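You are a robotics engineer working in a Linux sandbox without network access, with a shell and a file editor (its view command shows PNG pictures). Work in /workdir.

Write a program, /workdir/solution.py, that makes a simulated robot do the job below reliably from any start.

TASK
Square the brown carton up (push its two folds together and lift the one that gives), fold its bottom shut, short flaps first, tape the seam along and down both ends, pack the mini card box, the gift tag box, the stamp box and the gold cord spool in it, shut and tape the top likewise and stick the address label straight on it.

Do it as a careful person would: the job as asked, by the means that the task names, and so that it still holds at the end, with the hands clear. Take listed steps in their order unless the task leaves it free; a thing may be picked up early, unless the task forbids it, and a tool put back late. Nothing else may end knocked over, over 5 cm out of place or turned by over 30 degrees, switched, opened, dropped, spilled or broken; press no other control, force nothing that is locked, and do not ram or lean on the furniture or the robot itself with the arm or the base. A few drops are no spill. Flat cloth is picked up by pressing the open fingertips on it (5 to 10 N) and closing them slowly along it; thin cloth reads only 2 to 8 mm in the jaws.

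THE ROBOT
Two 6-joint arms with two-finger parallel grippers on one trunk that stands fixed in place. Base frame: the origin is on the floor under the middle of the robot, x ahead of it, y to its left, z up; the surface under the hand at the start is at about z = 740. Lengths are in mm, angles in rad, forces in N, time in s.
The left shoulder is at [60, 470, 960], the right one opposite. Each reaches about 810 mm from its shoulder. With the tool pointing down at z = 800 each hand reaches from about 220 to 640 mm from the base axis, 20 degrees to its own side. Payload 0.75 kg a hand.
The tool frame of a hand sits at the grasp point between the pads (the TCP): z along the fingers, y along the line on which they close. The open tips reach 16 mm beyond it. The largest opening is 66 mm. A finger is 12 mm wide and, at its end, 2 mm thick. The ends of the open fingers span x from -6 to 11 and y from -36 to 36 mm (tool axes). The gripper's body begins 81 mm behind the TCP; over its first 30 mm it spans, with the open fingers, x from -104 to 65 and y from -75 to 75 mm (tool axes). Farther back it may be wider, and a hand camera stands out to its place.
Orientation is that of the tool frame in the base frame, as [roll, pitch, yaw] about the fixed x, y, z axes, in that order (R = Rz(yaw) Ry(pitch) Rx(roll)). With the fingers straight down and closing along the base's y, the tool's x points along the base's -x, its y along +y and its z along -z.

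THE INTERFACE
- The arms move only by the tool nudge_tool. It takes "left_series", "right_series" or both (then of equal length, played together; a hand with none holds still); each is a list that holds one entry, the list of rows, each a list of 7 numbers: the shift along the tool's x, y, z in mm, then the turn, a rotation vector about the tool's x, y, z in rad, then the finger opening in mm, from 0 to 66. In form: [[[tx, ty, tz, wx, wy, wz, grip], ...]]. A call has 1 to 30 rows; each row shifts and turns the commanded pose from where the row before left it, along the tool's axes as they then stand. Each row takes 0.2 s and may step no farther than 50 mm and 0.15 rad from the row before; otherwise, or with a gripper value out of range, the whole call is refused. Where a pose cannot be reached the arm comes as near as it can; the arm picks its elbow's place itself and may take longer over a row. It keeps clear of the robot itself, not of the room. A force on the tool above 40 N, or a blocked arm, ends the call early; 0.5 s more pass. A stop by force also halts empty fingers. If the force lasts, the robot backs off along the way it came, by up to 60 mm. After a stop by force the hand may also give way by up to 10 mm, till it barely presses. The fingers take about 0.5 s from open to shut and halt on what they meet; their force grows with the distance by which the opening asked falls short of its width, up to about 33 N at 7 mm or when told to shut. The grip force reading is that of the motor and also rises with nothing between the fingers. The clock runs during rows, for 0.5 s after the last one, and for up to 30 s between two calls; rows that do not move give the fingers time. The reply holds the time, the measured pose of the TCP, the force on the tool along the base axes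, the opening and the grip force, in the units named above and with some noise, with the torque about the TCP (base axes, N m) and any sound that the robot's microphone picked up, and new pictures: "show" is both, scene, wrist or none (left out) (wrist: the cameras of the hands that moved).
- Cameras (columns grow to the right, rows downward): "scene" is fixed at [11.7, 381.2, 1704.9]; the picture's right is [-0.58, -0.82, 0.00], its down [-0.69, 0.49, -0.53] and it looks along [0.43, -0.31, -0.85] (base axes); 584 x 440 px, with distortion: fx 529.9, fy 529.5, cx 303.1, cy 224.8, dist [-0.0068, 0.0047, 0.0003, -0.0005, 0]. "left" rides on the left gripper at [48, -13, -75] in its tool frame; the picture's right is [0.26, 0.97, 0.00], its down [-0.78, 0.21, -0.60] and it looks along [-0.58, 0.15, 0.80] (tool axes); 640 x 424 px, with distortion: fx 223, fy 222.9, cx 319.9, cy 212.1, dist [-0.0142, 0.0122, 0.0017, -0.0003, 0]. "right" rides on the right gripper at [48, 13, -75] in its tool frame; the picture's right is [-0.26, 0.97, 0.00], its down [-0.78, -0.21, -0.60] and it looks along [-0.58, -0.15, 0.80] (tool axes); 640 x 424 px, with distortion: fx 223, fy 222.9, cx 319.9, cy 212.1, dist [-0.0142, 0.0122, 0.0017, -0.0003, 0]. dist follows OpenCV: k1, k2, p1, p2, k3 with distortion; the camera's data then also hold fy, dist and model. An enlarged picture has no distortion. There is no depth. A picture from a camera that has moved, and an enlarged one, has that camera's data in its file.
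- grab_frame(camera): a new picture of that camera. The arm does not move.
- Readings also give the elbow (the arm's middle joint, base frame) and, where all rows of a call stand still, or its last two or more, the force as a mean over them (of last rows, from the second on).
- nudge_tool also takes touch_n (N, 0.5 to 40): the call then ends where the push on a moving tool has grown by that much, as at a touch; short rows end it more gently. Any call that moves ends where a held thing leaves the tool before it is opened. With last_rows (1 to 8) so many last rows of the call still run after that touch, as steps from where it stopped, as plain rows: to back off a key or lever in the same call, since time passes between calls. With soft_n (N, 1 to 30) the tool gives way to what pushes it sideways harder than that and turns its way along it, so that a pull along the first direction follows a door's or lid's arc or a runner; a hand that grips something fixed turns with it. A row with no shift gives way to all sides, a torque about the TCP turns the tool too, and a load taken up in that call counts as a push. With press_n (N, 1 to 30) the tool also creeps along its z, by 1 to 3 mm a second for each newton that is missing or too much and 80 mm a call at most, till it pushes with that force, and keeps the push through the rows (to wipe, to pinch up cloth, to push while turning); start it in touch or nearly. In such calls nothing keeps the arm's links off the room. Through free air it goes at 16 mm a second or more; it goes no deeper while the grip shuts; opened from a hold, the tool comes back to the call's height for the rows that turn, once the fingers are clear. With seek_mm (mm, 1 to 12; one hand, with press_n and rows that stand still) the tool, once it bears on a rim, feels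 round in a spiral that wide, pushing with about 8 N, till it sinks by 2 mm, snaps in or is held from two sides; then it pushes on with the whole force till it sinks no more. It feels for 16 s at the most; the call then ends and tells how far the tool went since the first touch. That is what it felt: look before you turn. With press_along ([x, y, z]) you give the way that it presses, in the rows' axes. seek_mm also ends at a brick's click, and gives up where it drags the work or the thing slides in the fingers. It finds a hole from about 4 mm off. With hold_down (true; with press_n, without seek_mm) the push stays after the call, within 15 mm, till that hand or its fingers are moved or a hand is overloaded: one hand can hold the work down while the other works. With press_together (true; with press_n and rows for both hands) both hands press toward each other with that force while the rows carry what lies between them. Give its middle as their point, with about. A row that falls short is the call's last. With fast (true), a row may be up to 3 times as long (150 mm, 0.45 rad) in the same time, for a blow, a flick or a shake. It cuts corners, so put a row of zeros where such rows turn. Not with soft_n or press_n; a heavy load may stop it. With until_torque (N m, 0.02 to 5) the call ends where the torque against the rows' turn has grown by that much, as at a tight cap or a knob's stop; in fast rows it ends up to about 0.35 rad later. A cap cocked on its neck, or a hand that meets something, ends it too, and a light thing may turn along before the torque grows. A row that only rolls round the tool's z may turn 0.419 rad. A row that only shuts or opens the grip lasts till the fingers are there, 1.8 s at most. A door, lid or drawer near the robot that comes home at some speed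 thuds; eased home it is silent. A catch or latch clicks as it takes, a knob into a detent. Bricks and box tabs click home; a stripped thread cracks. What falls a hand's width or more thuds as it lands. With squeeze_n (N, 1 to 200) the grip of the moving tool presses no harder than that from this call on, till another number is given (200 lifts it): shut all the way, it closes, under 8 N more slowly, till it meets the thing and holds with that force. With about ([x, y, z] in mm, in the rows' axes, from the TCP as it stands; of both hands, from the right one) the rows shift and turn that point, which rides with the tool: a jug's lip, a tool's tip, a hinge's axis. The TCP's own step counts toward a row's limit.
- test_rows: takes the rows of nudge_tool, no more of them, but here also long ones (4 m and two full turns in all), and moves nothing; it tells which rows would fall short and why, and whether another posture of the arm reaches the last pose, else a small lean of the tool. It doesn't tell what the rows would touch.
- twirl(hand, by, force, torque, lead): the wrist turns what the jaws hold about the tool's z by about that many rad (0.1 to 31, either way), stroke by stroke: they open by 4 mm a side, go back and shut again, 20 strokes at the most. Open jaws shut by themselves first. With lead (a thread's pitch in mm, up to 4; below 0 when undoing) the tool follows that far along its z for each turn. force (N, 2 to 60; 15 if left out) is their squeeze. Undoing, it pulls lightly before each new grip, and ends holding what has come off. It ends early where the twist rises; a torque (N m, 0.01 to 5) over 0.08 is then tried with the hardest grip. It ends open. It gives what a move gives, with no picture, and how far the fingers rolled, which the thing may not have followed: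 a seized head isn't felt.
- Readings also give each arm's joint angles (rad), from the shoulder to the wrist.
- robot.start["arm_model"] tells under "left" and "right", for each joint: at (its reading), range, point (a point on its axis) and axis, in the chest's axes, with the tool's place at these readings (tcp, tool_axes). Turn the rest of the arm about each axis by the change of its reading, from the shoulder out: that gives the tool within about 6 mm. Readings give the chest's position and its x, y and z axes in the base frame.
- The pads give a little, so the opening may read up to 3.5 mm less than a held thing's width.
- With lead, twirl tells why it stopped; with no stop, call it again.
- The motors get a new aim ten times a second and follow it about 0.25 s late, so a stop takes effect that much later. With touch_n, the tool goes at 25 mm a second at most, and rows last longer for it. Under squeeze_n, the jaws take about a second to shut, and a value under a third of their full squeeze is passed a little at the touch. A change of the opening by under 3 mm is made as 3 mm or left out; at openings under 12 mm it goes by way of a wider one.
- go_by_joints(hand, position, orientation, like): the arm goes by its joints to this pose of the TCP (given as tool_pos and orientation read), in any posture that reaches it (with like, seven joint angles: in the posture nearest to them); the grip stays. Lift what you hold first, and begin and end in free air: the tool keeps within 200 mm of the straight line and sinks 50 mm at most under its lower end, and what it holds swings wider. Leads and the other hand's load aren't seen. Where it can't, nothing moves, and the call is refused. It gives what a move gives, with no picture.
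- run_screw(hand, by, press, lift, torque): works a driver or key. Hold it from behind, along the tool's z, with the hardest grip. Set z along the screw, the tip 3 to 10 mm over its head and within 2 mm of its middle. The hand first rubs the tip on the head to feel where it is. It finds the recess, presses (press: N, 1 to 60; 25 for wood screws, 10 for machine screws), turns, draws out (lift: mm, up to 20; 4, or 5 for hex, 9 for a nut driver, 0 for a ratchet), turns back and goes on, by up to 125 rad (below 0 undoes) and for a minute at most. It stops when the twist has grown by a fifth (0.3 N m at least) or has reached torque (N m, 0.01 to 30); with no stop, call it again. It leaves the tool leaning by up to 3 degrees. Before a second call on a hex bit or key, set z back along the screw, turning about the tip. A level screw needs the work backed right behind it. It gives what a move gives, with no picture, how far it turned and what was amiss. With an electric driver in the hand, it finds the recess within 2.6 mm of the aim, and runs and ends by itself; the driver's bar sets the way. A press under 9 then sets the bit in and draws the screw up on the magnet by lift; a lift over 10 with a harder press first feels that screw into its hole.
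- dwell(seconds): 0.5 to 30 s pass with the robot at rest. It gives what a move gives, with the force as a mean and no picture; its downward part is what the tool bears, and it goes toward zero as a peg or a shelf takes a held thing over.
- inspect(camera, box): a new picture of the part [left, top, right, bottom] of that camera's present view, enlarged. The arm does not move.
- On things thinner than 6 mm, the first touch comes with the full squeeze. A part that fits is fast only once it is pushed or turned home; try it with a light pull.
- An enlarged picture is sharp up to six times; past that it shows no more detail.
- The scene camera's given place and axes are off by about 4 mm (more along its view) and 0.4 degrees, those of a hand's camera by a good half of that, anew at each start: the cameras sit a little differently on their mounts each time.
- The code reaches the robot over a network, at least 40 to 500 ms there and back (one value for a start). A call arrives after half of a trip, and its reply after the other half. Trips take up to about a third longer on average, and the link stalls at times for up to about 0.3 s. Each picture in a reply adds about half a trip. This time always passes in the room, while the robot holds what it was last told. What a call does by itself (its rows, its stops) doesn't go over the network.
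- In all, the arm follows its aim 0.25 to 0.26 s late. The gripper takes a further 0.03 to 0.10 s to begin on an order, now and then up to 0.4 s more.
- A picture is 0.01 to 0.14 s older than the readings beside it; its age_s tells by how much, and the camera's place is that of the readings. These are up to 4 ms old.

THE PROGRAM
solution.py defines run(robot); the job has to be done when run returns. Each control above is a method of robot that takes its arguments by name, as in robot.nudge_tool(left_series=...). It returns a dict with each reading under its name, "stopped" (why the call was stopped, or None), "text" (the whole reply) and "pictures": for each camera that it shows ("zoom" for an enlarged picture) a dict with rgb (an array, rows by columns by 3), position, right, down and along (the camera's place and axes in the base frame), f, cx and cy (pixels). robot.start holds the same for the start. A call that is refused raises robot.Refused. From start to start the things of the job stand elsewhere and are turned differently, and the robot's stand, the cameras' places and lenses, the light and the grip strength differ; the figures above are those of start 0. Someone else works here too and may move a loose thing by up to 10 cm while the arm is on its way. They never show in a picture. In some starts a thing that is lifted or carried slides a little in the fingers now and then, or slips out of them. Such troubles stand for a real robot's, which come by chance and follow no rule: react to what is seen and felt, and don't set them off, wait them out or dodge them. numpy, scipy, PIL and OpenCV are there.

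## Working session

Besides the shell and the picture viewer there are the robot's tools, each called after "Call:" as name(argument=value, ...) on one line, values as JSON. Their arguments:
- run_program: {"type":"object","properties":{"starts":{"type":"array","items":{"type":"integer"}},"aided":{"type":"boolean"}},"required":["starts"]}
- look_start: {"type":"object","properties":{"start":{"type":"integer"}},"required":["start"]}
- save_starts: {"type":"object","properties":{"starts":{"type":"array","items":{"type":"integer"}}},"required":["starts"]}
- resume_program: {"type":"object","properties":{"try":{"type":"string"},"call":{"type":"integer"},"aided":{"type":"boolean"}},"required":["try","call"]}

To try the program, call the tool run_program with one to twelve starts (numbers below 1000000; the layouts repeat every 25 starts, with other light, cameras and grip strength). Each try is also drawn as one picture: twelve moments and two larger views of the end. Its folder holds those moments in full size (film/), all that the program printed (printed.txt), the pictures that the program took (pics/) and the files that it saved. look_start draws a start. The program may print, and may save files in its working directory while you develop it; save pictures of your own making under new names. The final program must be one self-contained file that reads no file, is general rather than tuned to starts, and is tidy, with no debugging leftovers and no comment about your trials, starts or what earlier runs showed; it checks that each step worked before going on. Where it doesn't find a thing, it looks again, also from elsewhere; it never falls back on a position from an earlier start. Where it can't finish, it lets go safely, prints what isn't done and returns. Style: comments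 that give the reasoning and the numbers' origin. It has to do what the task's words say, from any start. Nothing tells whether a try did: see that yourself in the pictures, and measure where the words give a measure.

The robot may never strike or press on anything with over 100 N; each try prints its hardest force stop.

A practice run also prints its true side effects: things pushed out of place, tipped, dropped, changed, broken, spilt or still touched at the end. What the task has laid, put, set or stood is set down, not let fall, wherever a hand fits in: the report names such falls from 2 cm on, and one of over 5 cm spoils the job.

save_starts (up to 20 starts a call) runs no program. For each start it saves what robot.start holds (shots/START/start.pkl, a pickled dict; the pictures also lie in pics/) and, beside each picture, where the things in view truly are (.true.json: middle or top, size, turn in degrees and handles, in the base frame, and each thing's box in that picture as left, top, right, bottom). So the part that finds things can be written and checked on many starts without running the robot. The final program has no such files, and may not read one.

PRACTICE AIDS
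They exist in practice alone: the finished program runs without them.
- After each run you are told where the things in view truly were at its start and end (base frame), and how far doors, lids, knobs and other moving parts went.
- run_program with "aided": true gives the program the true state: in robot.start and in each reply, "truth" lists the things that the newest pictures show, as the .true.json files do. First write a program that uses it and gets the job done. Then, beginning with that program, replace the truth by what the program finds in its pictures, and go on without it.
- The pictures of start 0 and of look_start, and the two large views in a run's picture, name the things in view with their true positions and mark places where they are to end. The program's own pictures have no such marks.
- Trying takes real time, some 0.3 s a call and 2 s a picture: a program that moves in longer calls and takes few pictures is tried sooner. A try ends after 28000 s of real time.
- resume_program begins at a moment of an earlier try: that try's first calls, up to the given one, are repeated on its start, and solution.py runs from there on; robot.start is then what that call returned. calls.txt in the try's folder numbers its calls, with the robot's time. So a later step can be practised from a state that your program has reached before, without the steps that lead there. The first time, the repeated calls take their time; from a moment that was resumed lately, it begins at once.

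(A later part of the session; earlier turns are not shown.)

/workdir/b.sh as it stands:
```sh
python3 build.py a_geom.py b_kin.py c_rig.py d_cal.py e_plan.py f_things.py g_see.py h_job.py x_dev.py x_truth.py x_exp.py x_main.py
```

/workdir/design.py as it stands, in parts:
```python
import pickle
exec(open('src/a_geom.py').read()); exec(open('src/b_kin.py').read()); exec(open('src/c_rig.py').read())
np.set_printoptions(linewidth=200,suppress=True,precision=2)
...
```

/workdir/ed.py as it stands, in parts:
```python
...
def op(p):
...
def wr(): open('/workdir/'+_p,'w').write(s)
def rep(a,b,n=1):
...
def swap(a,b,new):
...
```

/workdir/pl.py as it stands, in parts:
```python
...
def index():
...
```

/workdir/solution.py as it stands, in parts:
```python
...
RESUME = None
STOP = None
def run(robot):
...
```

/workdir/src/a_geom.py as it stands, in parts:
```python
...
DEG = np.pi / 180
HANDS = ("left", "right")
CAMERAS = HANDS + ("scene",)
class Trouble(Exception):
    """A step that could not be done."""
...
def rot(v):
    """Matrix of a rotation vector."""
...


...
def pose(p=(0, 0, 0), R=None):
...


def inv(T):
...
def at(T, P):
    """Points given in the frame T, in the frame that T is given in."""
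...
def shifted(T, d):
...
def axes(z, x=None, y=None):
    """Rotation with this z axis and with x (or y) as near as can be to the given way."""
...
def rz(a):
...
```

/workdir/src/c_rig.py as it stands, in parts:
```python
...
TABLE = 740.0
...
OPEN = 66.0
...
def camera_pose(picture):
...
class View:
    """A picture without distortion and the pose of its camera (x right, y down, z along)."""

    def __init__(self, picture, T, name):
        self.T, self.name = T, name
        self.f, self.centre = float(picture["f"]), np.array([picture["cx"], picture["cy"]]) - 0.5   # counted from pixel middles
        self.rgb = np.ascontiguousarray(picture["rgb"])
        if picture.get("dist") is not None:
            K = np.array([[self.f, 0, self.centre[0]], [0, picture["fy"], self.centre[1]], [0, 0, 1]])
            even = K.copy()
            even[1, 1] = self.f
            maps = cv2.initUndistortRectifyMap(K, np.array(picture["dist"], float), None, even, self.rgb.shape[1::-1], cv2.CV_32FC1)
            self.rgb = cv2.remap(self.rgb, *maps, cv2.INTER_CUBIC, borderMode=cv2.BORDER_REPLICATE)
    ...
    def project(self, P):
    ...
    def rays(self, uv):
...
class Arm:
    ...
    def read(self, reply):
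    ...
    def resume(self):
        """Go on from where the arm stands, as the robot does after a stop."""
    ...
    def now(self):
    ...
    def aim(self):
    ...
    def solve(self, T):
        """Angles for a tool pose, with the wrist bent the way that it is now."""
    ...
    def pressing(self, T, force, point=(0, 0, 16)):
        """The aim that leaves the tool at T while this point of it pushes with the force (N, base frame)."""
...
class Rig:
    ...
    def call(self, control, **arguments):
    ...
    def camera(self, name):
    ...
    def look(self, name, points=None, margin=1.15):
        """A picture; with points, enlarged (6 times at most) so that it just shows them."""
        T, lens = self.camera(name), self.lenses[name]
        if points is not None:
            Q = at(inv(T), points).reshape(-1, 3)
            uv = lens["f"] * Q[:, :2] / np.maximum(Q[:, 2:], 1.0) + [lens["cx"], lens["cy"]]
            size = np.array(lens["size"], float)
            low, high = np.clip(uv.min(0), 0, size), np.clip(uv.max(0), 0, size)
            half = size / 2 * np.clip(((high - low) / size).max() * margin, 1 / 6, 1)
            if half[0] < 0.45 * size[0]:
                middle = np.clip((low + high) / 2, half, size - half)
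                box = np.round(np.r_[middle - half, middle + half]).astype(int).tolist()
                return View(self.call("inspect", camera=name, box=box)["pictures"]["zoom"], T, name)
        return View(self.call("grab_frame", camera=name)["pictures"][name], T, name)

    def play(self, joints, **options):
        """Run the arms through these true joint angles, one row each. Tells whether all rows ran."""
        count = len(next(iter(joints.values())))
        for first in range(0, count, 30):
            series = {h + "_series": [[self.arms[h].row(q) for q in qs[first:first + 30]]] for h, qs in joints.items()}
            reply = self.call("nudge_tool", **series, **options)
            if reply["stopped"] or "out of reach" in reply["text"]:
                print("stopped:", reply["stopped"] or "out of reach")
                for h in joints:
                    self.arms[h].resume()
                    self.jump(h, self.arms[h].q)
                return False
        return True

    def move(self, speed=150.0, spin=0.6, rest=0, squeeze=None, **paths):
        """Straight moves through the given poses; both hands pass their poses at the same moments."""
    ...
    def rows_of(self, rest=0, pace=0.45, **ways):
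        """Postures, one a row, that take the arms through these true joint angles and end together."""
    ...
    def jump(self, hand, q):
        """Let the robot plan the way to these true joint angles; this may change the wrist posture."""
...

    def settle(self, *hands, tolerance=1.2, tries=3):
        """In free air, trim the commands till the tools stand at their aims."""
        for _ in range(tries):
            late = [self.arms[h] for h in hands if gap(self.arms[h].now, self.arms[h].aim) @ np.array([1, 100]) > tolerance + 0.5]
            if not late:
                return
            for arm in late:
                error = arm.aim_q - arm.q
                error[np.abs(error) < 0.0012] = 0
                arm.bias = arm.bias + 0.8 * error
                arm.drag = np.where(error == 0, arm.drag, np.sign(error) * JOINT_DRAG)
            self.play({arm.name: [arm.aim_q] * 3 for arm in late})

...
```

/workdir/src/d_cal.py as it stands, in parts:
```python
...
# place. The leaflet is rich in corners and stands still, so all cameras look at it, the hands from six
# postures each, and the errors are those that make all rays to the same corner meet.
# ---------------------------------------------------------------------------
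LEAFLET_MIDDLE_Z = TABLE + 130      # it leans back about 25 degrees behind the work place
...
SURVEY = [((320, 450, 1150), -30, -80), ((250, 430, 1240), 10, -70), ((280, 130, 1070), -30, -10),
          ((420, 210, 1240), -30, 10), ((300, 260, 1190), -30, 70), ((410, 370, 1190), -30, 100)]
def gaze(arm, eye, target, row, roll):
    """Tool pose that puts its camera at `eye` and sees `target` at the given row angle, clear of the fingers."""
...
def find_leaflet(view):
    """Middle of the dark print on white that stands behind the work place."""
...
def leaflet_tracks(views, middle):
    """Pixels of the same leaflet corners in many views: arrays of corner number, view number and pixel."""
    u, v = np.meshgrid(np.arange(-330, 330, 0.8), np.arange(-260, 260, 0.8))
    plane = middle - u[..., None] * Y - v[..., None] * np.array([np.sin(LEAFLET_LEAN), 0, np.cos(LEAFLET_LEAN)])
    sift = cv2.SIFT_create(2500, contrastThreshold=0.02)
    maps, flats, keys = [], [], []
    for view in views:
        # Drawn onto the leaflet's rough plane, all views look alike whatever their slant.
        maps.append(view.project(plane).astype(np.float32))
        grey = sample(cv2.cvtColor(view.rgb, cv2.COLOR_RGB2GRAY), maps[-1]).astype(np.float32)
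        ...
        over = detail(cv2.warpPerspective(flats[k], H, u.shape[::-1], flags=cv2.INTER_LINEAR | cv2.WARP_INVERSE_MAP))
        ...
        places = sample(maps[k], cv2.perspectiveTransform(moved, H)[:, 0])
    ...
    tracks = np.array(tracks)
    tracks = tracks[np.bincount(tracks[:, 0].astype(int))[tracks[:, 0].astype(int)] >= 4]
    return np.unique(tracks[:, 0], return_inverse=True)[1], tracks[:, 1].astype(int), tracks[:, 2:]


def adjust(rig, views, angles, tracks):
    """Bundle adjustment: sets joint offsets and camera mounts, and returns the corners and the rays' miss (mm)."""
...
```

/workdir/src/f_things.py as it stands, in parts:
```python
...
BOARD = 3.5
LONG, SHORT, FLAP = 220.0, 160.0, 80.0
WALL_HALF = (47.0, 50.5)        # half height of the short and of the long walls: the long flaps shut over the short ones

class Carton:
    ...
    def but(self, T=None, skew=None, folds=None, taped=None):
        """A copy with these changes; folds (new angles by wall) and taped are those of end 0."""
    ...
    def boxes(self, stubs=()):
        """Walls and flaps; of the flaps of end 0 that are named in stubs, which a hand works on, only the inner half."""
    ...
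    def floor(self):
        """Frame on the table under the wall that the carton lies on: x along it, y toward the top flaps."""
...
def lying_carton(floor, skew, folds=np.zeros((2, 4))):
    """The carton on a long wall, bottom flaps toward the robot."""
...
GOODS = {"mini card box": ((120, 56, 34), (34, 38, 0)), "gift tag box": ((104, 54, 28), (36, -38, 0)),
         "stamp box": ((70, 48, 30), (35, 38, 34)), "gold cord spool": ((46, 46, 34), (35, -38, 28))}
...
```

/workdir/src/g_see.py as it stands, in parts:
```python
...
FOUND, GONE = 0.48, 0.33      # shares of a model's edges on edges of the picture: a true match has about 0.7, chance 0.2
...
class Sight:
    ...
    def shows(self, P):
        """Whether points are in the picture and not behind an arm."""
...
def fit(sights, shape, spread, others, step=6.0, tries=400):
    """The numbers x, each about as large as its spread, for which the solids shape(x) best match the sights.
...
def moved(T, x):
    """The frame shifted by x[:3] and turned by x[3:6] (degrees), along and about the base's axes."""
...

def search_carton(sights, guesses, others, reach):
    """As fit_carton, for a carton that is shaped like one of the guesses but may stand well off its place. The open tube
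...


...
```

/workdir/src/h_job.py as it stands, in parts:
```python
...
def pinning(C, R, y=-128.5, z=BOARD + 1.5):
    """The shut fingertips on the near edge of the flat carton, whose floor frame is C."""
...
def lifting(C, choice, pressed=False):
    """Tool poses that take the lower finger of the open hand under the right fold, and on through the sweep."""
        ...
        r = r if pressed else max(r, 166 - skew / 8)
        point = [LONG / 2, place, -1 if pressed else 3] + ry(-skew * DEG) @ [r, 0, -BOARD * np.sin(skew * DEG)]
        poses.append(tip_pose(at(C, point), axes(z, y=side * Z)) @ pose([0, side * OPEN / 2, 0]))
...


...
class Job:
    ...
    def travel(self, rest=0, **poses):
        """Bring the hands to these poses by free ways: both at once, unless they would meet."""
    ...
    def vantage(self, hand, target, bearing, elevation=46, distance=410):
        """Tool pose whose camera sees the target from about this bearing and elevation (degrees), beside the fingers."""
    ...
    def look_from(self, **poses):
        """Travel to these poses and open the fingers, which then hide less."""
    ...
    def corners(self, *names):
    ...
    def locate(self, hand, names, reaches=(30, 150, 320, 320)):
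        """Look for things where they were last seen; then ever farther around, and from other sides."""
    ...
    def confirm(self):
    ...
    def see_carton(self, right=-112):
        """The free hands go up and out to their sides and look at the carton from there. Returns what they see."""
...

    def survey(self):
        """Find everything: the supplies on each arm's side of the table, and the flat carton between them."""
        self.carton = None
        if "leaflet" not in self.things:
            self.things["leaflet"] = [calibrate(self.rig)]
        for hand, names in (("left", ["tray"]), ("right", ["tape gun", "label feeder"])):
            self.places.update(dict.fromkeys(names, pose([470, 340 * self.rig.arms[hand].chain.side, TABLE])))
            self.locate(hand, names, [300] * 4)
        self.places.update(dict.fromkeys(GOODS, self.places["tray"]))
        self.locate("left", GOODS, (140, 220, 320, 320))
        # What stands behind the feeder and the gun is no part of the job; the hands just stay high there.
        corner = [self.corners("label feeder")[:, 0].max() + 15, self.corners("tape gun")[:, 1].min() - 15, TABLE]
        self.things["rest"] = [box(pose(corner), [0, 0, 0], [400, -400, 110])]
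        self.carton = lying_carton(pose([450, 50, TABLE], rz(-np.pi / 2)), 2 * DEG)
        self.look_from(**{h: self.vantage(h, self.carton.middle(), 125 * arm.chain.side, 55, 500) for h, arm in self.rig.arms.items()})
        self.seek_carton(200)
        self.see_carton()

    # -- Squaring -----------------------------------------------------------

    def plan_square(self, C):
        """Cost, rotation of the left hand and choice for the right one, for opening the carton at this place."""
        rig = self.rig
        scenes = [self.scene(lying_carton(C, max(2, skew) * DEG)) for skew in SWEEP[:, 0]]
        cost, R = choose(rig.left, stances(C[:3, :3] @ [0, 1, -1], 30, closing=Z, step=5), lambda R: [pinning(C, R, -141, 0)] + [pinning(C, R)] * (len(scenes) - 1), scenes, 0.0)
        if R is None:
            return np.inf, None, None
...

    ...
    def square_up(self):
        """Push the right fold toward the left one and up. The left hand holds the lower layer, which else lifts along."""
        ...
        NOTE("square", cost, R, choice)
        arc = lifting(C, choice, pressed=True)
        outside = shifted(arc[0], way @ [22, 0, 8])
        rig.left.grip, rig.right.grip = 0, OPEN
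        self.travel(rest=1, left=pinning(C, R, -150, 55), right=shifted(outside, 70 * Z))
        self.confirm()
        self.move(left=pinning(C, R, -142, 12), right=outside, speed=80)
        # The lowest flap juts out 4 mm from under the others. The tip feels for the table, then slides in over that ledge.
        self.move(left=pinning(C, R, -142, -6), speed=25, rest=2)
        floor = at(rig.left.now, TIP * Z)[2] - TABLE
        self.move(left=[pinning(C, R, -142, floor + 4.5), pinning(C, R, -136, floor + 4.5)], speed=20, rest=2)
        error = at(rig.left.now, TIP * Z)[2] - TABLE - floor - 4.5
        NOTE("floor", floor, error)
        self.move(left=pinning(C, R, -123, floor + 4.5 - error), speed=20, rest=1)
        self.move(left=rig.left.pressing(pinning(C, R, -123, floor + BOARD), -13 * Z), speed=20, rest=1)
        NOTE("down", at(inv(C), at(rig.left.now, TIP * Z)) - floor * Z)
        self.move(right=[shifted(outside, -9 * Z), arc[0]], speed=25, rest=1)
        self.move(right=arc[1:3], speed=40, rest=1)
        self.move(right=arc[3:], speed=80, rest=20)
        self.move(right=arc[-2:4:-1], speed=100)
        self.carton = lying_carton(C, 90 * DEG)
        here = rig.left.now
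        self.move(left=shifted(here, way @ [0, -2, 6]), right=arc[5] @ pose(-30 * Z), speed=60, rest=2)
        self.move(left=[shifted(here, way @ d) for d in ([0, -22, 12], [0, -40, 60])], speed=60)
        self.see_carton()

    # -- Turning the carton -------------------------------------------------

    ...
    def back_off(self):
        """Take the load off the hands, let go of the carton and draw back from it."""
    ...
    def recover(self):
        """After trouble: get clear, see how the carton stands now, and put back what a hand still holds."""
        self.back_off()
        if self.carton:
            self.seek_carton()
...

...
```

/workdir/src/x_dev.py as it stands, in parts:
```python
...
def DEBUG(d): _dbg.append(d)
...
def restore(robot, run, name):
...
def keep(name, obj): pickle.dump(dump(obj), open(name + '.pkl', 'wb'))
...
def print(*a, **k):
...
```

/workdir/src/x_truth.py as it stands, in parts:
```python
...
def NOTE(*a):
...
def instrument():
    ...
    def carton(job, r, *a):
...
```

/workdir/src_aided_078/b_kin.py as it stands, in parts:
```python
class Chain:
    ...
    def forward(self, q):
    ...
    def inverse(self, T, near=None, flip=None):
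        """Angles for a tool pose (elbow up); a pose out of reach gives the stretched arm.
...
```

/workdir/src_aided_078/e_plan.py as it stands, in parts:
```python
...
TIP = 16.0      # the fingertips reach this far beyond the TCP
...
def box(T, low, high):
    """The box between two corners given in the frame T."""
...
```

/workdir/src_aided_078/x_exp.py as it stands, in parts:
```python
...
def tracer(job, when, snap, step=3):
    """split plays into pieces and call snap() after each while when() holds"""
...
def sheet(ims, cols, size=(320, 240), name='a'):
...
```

```bash
cd /workdir; cat > src/x_main.py <<'E'
STOP=None
def run(robot):
    instrument()
    job = restore(robot, '080_start45', 63); rig=job.rig
    job.see_carton()
    job.make_room=lambda: None
    C=job.carton.floor(); ims=[]
    def snap():
        a=rig.right
        f=lambda T: np.round(at(inv(C)@T,[0,-33,TIP]),1)
        print('snap',rig.robot.n,'aim',f(a.aim),'now',f(a.now),'F',a.force,'w',a.width,'L',rig.left.force)
        if len(ims)<8: ims.append(rig.look('right',at(C,[[250,-130,0],[300,-80,0]])).rgb); sheet(ims,4)
    tracer(job,lambda: at(rig.right.now,[0,-33,TIP])[2]<TABLE+20 and rig.robot.n>75,snap,1)
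    try: job.square_up()
    except Trouble as t: print(t); snap()
E
sh b.sh
```

```text
(no output)
```

Call:
resume_program(try="080_start45", call=63, aided=true)

```text
start 45: the program ran to its end; ended at 128 s after 24 calls; force stops 1, the hardest at 42 N; side effects: swap front bottom is still touched; picture: runs/081_start45/film.png
truly, at the start (base frame, mm): brown carton middle [432.0, 30.0, 742.0], turned -90.0 degrees; mini card box middle [505.0, 285.0, 761.0], turned -86.0 degrees; brown carton inside top [387.0, 30.0, 823.0], turned -90.0 degrees; gift tag box middle [416.0, 277.0, 758.0], turned -91.0 degrees; stamp box middle [326.0, 322.0, 759.0], turned -84.0 degrees; gold cord spool middle [329.0, 227.0, 761.0], turned 92.0 degrees; address label middle [346.0, -517.0, 815.0], turned -98.0 degrees; brown carton back bottom flap middle [340.0, -129.0, 751.0], turned to 0.0 degrees (shut 90.0, open 0.0); brown carton front bottom flap middle [341.0, 30.0, 742.0], turned to 0.0 degrees (shut 90.0, open 0.0); brown carton left bottom flap middle [345.0, 60.0, 748.0], turned to 0.0 degrees (shut 90.0, open 0.0); brown carton back wall middle [431.0, -130.0, 751.0], turned to 178.0 degrees (shut 90.0, open 0.0); goods tray middle [415.0, 282.0, 745.0], turned -88.0 degrees; brown carton left wall middle [432.0, 60.0, 748.0], turned to 2.0 degrees (shut 90.0, open 0.0); brown carton back top flap middle [522.0, -131.0, 751.0], turned to 0.0 degrees (shut 90.0, open 0.0); brown carton left top flap middle [520.0, 59.0, 748.0], turned to 0.0 degrees (shut 90.0, open 0.0); brown carton front top flap middle [523.0, 29.0, 742.0], turned to 0.0 degrees (shut 90.0, open 0.0)
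truly, at the end (base frame, mm): brown carton middle [508.0, 39.0, 742.0], turned -98.0 degrees; mini card box middle [505.0, 285.0, 761.0], turned -86.0 degrees; brown carton inside top [464.0, 45.0, 824.0], turned -98.0 degrees; gift tag box middle [416.0, 277.0, 758.0], turned -91.0 degrees; stamp box middle [326.0, 322.0, 759.0], turned -84.0 degrees; gold cord spool middle [329.0, 227.0, 761.0], turned 92.0 degrees; address label middle [346.0, -517.0, 815.0], turned -98.0 degrees; brown carton front bottom flap middle [417.0, 52.0, 742.0], turned to -0.0 degrees (shut 90.0, open 0.0); brown carton left bottom flap middle [425.0, 81.0, 748.0], turned to 0.4 degrees (shut 90.0, open 0.0); brown carton right bottom flap middle [395.0, -137.0, 744.0], turned to -0.1 degrees (shut 90.0, open 0.0); brown carton back bottom flap middle [395.0, -106.0, 751.0], turned to 0.5 degrees (shut 90.0, open 0.0); red tape gun middle [418.0, -303.0, 769.0], turned -14.0 degrees; brown carton right wall middle [481.0, -149.0, 745.0], turned to 2.0 degrees (shut 90.0, open 0.0); brown carton left wall middle [512.0, 69.0, 748.0], turned to 2.0 degrees (shut 90.0, open 0.0); brown carton back wall middle [485.0, -119.0, 751.0], turned to 178.0 degrees (shut 90.0, open 0.0); brown carton right top flap middle [568.0, -161.0, 745.0], turned to -0.0 degrees (shut 90.0, open 0.0)
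truly, parts that move: brown carton back bottom flap turns from 90 (shut) to 0 (open) degrees: 0 at the start, 0 to 0.5 on the way, 0.5 at the end; brown carton front bottom flap turns from 90 (shut) to 0 (open) degrees: 0 at the start, 0 to 0 on the way, -0 at the end; brown carton left bottom flap turns from 90 (shut) to 0 (open) degrees: 0 at the start, 0 to 0.4 on the way, 0.4 at the end; brown carton back wall turns from 90 (shut) to 0 (open) degrees: 178 at the start, 178 to 178 on the way, 178 at the end; brown carton left wall turns from 90 (shut) to 0 (open) degrees: 2 at the start, 2 to 2 on the way, 2 at the end; brown carton back top flap turns from 90 (shut) to 0 (open) degrees: 0 at the start, 0 to 0 on the way, 0 at the end; brown carton left top flap turns from 90 (shut) to 0 (open) degrees: 0 at the start, 0 to 0 on the way, 0 at the end; brown carton front top flap turns from 90 (shut) to 0 (open) degrees: 0 at the start, 0 to 0 on the way, 0 at the end
```

```bash
cd /workdir; cat runs/081_start45/log.txt | cut -c1-200
```

```text
   pick look left 0.00 (112,46,0)
   pick look right 0.00 (-112,46,0)
   fit 519.09 0.76
carton [68] K[492 -39 748] hd -97 up[0 57 0] skew 2 F0[0,0,0,0] err 5
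   square 0.74 z[ 0.7  -0.09 -0.71] y[ 0.7  -0.09  0.71] (-105,7,-10,1)
   unmoved carton 0.87 [-0. -0.  1.] 0.12
   floor 1.06 1.57
   down [  22.66 -123.99    3.37]
snap 77 aim [ 280.  -105.     2.5] now [ 280.5 -107.6    3.2] F [-0.2 -2.5  7. ] w 65.9 L [ 0.   1.4 16.4]
snap 79 aim [ 280. -105.   -2.] now [ 280.4 -107.4    3.5] F [-6.8 -7.5 18.3] w 65.9 L [-0.5  0.1 14.7]
snap 81 aim [ 275.6 -105.    -1.8] now [ 280.5 -107.2    3.3] F [-14.5 -13.5  19.8] w 65.9 L [ 0.2  0.5 16.6]
snap 83 aim [ 271.2 -105.    -1.6] now [ 280.1 -106.7    3.2] F [-18.2 -20.3  24.6] w 65.9 L [ 0.5  0.7 15.5]
   [call 85] stopped in row 1 (right hand): the force on the tool passed its limit at 42 N (the readings are from after the stop); the commanded pose is now the measured one
stopped: stopped in row 1 (right hand): the force on the tool passed its limit at 42 N (the readings are from after the stop); the commanded pose is now the measured one
an arm met something that it should not have
snap 86 aim [ 280.4 -107.7    3.2] now [ 280.4 -107.     3.8] F [ 1.1 -0.3 -1.8] w 65.5 L [-1.  -0.1  2.3]
```

View /workdir/v/a.png

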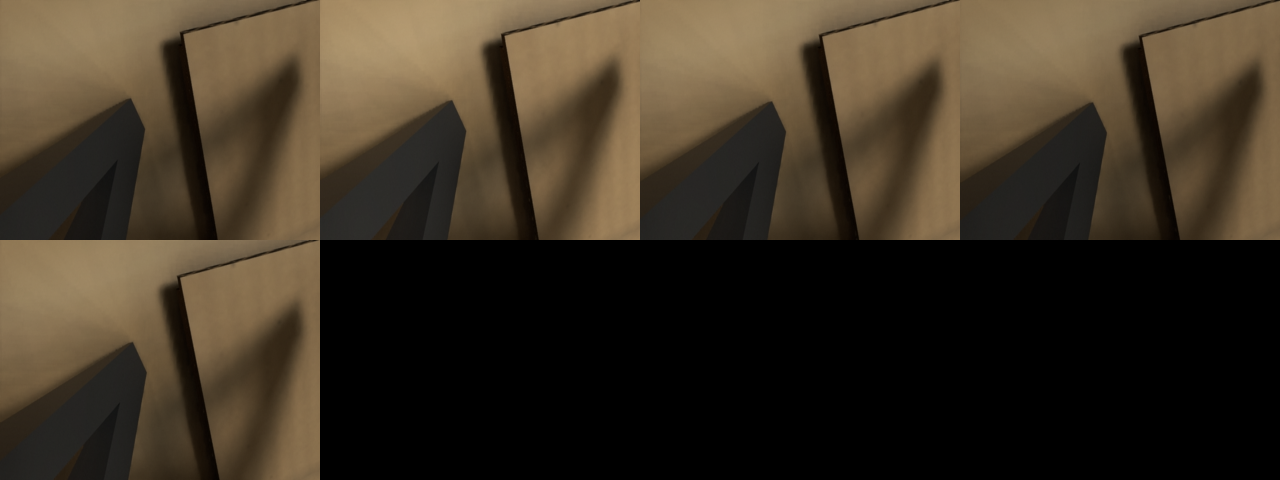

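```bash
cd /workdir
ls runs/080_start28/pics | head -40 | tr '\n' ' '; cat dv.py; head -32 runs/080_start28/calls.txt | tr '\n' ';'
```

```text
000_left.json 000_left.png 000_right.json 000_right.png 000_scene.json 000_scene.png 001_scene.json 001_scene.png 007_zoom.json 007_zoom.png 008_zoom.json 008_zoom.png 009_zoom.json 009_zoom.png 012_zoom.json 012_zoom.png 014_zoom.json 014_zoom.png 018_zoom.json 018_zoom.png 019_zoom.json 019_zoom.png 020_zoom.json 020_zoom.png 024_zoom.json 024_zoom.png 025_zoom.json 025_zoom.png 028_zoom.json 028_zoom.png 029_zoom.json 029_zoom.png 033_zoom.json 033_zoom.png 034_zoom.json 034_zoom.png 038_left.json 038_left.png 039_zoom.json 039_zoom.png import numpy as np, cv2, json, pickle
from scipy.spatial.transform import Rotation as Rot
def loadpic(path):
    d=json.load(open(path[:-4]+'.json')); d={k:(np.array(v) if isinstance(v,list) else v) for k,v in d.items()}
    d['rgb']=cv2.imread(path)[:,:,::-1].copy(); return d
def camRt(p):
    R=np.array([p['right'],p['down'],p['along']],float); u,_,v=np.linalg.svd(R); return u@v, np.array(p['position'],float)
def proj(p,P,Rt=None):
    R,t=Rt or camRt(p); X=(np.asarray(P,float)-t)@R.T
    x=X[...,0]/X[...,2]; y=X[...,1]/X[...,2]
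    if 'dist' in p:
        k1,k2,p1,p2,k3=p['dist']; r2=x*x+y*y; g=1+k1*r2+k2*r2*r2
        x,y=x*g+2*p1*x*y+p2*(r2+2*x*x), y*g+p1*(r2+2*y*y)+2*p2*x*y
    return np.stack([p['f']*x+p['cx'],p.get('fy',p['f'])*y+p['cy']],-1)
def truth(s):
    T={}
    for c in ['scene','right','left']:
        for t in json.load(open(f'shots/{s}/pics/000_{c}.true.json'))['things']: T[t['name']]=t
    return T
1 0.1 s grab_frame;2 1.1 s go_by_joints;3 2.0 s go_by_joints;4 6.4 s nudge_tool;5 7.6 s dwell;6 7.7 s inspect;7 7.9 s inspect;8 8.1 s inspect;9 10.2 s nudge_tool;10 11.3 s dwell;11 11.5 s inspect;12 11.6 s inspect;13 17.8 s nudge_tool;14 19.1 s dwell;15 19.2 s inspect;16 19.3 s inspect;17 19.5 s inspect;18 22.8 s nudge_tool;19 24.0 s dwell;20 24.1 s inspect;21 24.3 s inspect;22 27.2 s nudge_tool;23 28.4 s dwell;24 28.5 s inspect;25 28.7 s inspect;26 32.2 s nudge_tool;27 33.4 s dwell;28 33.5 s inspect;29 33.7 s inspect;30 49.2 s nudge_tool;31 50.4 s nudge_tool;32 50.5 s grab_frame;
```

```bash
cd /workdir; cat > /tmp/e.py <<'E'
exec(open('/workdir/ed.py').read())
op('src/c_rig.py')
rep('''    """A picture without distortion and the pose of its camera (x right, y down, z along)."""

    def __init__(self, picture, T, name):
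        self.T, self.name = T, name''','''    """A picture without distortion, the pose of its camera (x right, y down, z along) and its arm's joint readings."""

    def __init__(self, picture, T, name, read_q=None):
        self.T, self.name, self.read_q = T, name, read_q''')
rep('''        T, lens = self.camera(name), self.lenses[name]
''','''        T, lens = self.camera(name), self.lenses[name]
        origin = T, name, self.arms[name].read_q if name in HANDS else None
''')
rep('''["pictures"]["zoom"], T, name)''','''["pictures"]["zoom"], *origin)''')
rep('''["pictures"][name], T, name)''','''["pictures"][name], *origin)''')
rep('''                for h in joints:
                    self.arms[h].resume()
                    self.jump(h, self.arms[h].q)
                return False''','''                self.anchor()
                return False''')
rep('''    def settle(self''','''    def anchor(self, rise=0.0):
        """Rows count from the commanded pose, which the readings do not tell and a stop changes. A move to a given pose fixes it."""
        for arm in self.arms.values():
            arm.resume()
        for h, arm in self.arms.items():
            self.jump(h, arm.q - [0, rise, 0, 0, 0, 0])

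    def settle(self''')
wr()
op('src/d_cal.py')
rep('''# postures each, and the errors are those that make all rays to the same corner meet.
''','''# postures each, and the errors are those that make all rays to the same corner meet. One target leaves a turn
# of both waists open, so the flat carton, whose height is known, serves as a second one.
''')
rep('''"""Pixels of the same leaflet corners in many views: arrays of corner number, view number and pixel."""''','''"""The same leaflet corners in many views: rows of corner number, view number and pixel."""''')
rep('''    tracks = tracks[np.bincount(tracks[:, 0].astype(int))[tracks[:, 0].astype(int)] >= 4]
    return np.unique(tracks[:, 0], return_inverse=True)[1], tracks[:, 1].astype(int), tracks[:, 2:]
''','''    return tracks[np.bincount(tracks[:, 0].astype(int))[tracks[:, 0].astype(int)] >= 4]
''')
swap('def adjust(',None,'''def adjust(rig, views, tracks):
    """Bundle adjustment: sets joint offsets and camera mounts, and returns the corners and the rays' miss (mm).

    tracks has rows of corner number, view number, pixel, the ray's accuracy (mm) and the corner's height, if it is known.
    """
    _, first, corner = np.unique(tracks[:, 0], return_index=True, return_inverse=True)
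    seen_in, accuracy, heights = tracks[:, 1].astype(int), tracks[:, 4], tracks[first, 5]
    local = np.zeros((len(corner), 3))
    for k, view in enumerate(views):
        local[seen_in == k] = view.rays(tracks[seen_in == k, 2:4]) @ view.T[:3, :3]
    stated = camera_pose(rig.lenses["scene"])
    # Expected size of each error, from the robot's description; then a small error of each single view,
    # for the arm's flex. A view counts as much as some 20 corners, since its corners err together.
    one_arm = np.r_[np.array([1.5, 1.2, 1.2, 4, 3, 4]) * DEG, [2.0] * 3, [0.25 * DEG] * 3]
    spread = np.r_[one_arm, one_arm, 3, 3, 5, [0.4 * DEG] * 3, np.tile([0.06 * DEG] * 3, len(views))]
    weight = np.sqrt(20 / np.maximum(np.bincount(seen_in), 20))[seen_in] / accuracy

    def misses(x):
        x = x * spread
        cameras = []
        for view, wobble in zip(views, x[30:].reshape(-1, 3)):
            if view.name == "scene":
                T = stated @ pose(x[24:27], rot(x[27:30]))
            else:
                arm, e = rig.arms[view.name], x[12 * HANDS.index(view.name):]
                T = arm.chain.forward(view.read_q + e[:6]) @ arm.camera @ pose(e[6:9], rot(e[9:12])) @ pose(R=rot(wobble))
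            cameras.append(T)
        cameras = np.array(cameras)[seen_in]
        d, eye = np.einsum("nij,nj->ni", cameras[:, :3, :3], local), cameras[:, :3, 3]
        across = np.eye(3) - d[:, :, None] * d[:, None, :]
        A, b = np.zeros((len(first), 3, 3)), np.zeros((len(first), 3))
        np.add.at(A, corner, across * trust[:, None, None])
        np.add.at(b, corner, np.einsum("nij,nj->ni", across, eye) * trust[:, None])
        points = np.linalg.solve(A + 1e-9 * np.eye(3), b[..., None])[..., 0]
        return np.einsum("nij,nj->ni", across, points[corner] - eye), points

    def errors(x):
        miss, points = misses(x)
        return np.r_[(miss * (weight * np.sqrt(trust))[:, None]).ravel(), np.nan_to_num(points[:, 2] - heights), x]

    x, trust = np.zeros(len(spread)), np.ones(len(corner))
    for _ in range(4):
        x = least_squares(errors, x, method="lm", max_nfev=5 * len(x)).x
        miss = np.linalg.norm(misses(x)[0], axis=1)
        trust = 1 / (1 + (miss / accuracy / (2.5 * np.median(miss / accuracy))) ** 4)
    points = misses(x)[1]
    DEBUG(dict(x=x, spread=spread, miss=miss, trust=trust, seen_in=seen_in))
    x = x * spread
    for k, h in enumerate(HANDS):
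        arm, e = rig.arms[h], x[12 * k:]
        arm.aim_q = arm.aim_q + e[:6] - arm.offset
        arm.offset, arm.mount = e[:6], pose(e[6:9], rot(e[9:12]))
    rig.scene_pose = stated @ pose(x[24:27], rot(x[27:30]))
    return points, np.median(miss)


def calibrate(rig):
    """Calibrate on the leaflet. Returns a box that covers it, the views and the tracks."""
    middle = find_leaflet(rig.look("scene"))
    outline = middle + np.array([[s * 65, t * 220, s * 140] for s in (-1, 1) for t in (-1, 1)])
    views = []
    rig.anchor(rise=0.05)
    for number, (eye, row, roll) in enumerate(SURVEY):
        goals = {}
        for h, arm in rig.arms.items():
            side = arm.chain.side
            T = gaze(arm, np.array(eye) * [1, side, 1], middle, row * DEG, side * roll * DEG)
            goals[h] = [arm.chain.inverse(T, flip=False)]
        rig.play(rig.rows_of(**goals))
        rig.call("dwell", seconds=0.6)      # a picture is older than its readings, so the arms must be at rest
        views += [rig.look(name, outline, margin=1.0) for name in (CAMERAS if number in (0, 2) else HANDS)]
    tracks = leaflet_tracks(views, middle)
    tracks = np.c_[tracks, np.tile([0.15, np.nan], (len(tracks), 1))]
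    counts = np.bincount(tracks[:, 1].astype(int), minlength=len(views))
    points, miss = adjust(rig, views, tracks)
    NOTE("cal", counts, miss)
    for h in HANDS:
        if sum(n >= 15 for n, view in zip(counts, views) if view.name == h) < 4 or miss > 1.0:
            raise Trouble("the %s arm could not be calibrated" % h)
    middle = np.median(points, 0)
    facing = axes(np.linalg.svd(points - middle, full_matrices=False)[2][2], y=Z)
    return box(pose(middle, facing), [-230, -170, -5], [230, 170, 5]), views, tracks
''')
wr()
op('src/g_see.py')
rep('''def search_carton(''','''def carton_tracks(sights, carton):
    """Tracks for the calibration: the middles of the carton's boards, as each single sight shows them."""
    def shape(x):
        return carton.but(T=moved(carton.T, x)).boxes()

    tracks = []
    for k, sight in enumerate(sights):
        x, _, share = fit([sight], shape, [8, 8, 5, 1, 1, 2], [])
        P = np.array([T[:3, 3] for T, _ in shape(x)])
        NOTE("single", sight.view.name, share, np.round(x, 1))
        tracks += [(n, k, *sight.view.project(P[n]), 0.7, carton.boxes()[n][0][2, 3]) for n in np.flatnonzero(sight.shows(P)) if share > FOUND]
    return np.reshape(tracks, (-1, 6))


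def search_carton(''')
wr()
op('src/h_job.py')
swap('    def survey(self):','    # -- Squaring','''    def survey(self):
        """Calibrate, and find everything: the flat carton in the middle, and the supplies on each arm's side of it."""
        rig, self.places = self.rig, {}
        leaflet, views, tracks = calibrate(rig)
        self.things["leaflet"] = [leaflet]
        self.carton = lying_carton(pose([450, 50, TABLE], rz(-np.pi / 2)), FLAT)
        for bearing, elevation, distance in ((125, 55, 500), (155, 45, 380), (90, 50, 400)):
            self.look_from(**{h: self.vantage(h, self.carton.middle(), bearing * arm.chain.side, elevation, distance) for h, arm in rig.arms.items()})
            sights = self.sights(CAMERAS, self.carton.outline(), 200 if distance == 500 else 0)
            if distance == 500:
                self.carton = lying_carton(search_carton(sights, [self.carton], [], 200)[0].floor(), FLAT)
            tracks = np.vstack([tracks, carton_tracks(sights, self.carton) + [len(tracks), len(views), 0, 0, 0, 0]])
            views += [sight.view for sight in sights]
        adjust(rig, views, tracks)
        keep("cal", dict(views=views, tracks=tracks, job=self))
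        for hand, names in (("left", ["tray"]), ("right", ["tape gun", "label feeder"])):
            self.places.update(dict.fromkeys(names, pose([470, 340 * rig.arms[hand].chain.side, TABLE])))
            self.locate(hand, names, [300] * 4)
        self.places.update(dict.fromkeys(GOODS, self.places["tray"]))
        self.locate("left", GOODS, (140, 220, 320, 320))
        # What stands behind the feeder and the gun is no part of the job; the hands just stay high there.
        corner = [self.corners("label feeder")[:, 0].max() + 15, self.corners("tape gun")[:, 1].min() - 15, TABLE]
        self.things["rest"] = [box(pose(corner), [0, 0, 0], [400, -400, 110])]
        self.see_carton()

''')
swap('''        arc = lifting(C, choice, pressed=True)''','''        self.move(right=arc[1:3]''','''        arc = lifting(C, choice, pressed=True)

        def outside(out, heights):
            return {"left": pinning(C, R, -123 - out, heights[0]), "right": shifted(arc[0], way @ [1.2 * out, 0, heights[1]])}

        def reached(out, heights, speed):
            self.move(speed=speed, rest=2, **outside(out, heights))
            return heights + np.array([arm.now[2, 3] - arm.aim[2, 3] for arm in rig.arms.values()])

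        rig.left.grip, rig.right.grip = 0, OPEN
        self.travel(rest=1, **outside(24, (55, 75)))
        self.confirm()
        # The lowest flap juts out 4 mm from under the others, and the fold stands 5 mm off the table. A pad that
        # touches the table sticks, so the tips feel where it is, and then skim in: one over that ledge, one under the fold.
        reached(19, (12, 10), 80)
        floor = reached(19, (-6, -3), 25)
        skim = floor + (4.5, 2.5)
        reached(19, skim, 20)
        aimed = 2 * skim - reached(14, skim, 20)
        NOTE("floor", floor, aimed - skim)
        self.move(left=outside(0, aimed)["left"], speed=20, rest=1)
        self.move(left=rig.left.pressing(outside(0, floor + BOARD)["left"], -13 * Z), speed=20, rest=1)
        NOTE("down", at(inv(C), at(rig.left.now, TIP * Z)) - floor[0] * Z)
        self.move(right=outside(0, aimed)["right"], speed=25, rest=1)
        NOTE("under", at(inv(C), at(rig.right.now, [0, -choice[3] * OPEN / 2, TIP])) - floor[1] * Z, rig.right.force)
''')
rep("[LONG / 2, place, -1 if pressed else 3]","[LONG / 2, place, 0 if pressed else 3]")
rep("max(2, skew) * DEG","max(FLAT, skew * DEG)")
rep('''        self.back_off()
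        if self.carton:''','''        self.back_off()
        if self.last_seen:''')
wr()
op('src/f_things.py')
rep('''WALL_HALF = (''','''FLAT = 2 * DEG                  # skew of the carton as it comes
WALL_HALF = (''')
wr()
E
python3 /tmp/e.py; cp src/main_std.txt src/x_main.py; sed -i "s/STOP = None/STOP = ('stand_up', False)/" src/x_main.py; sh b.sh; python3 -c "import solution"
```

```text
(no output)
```

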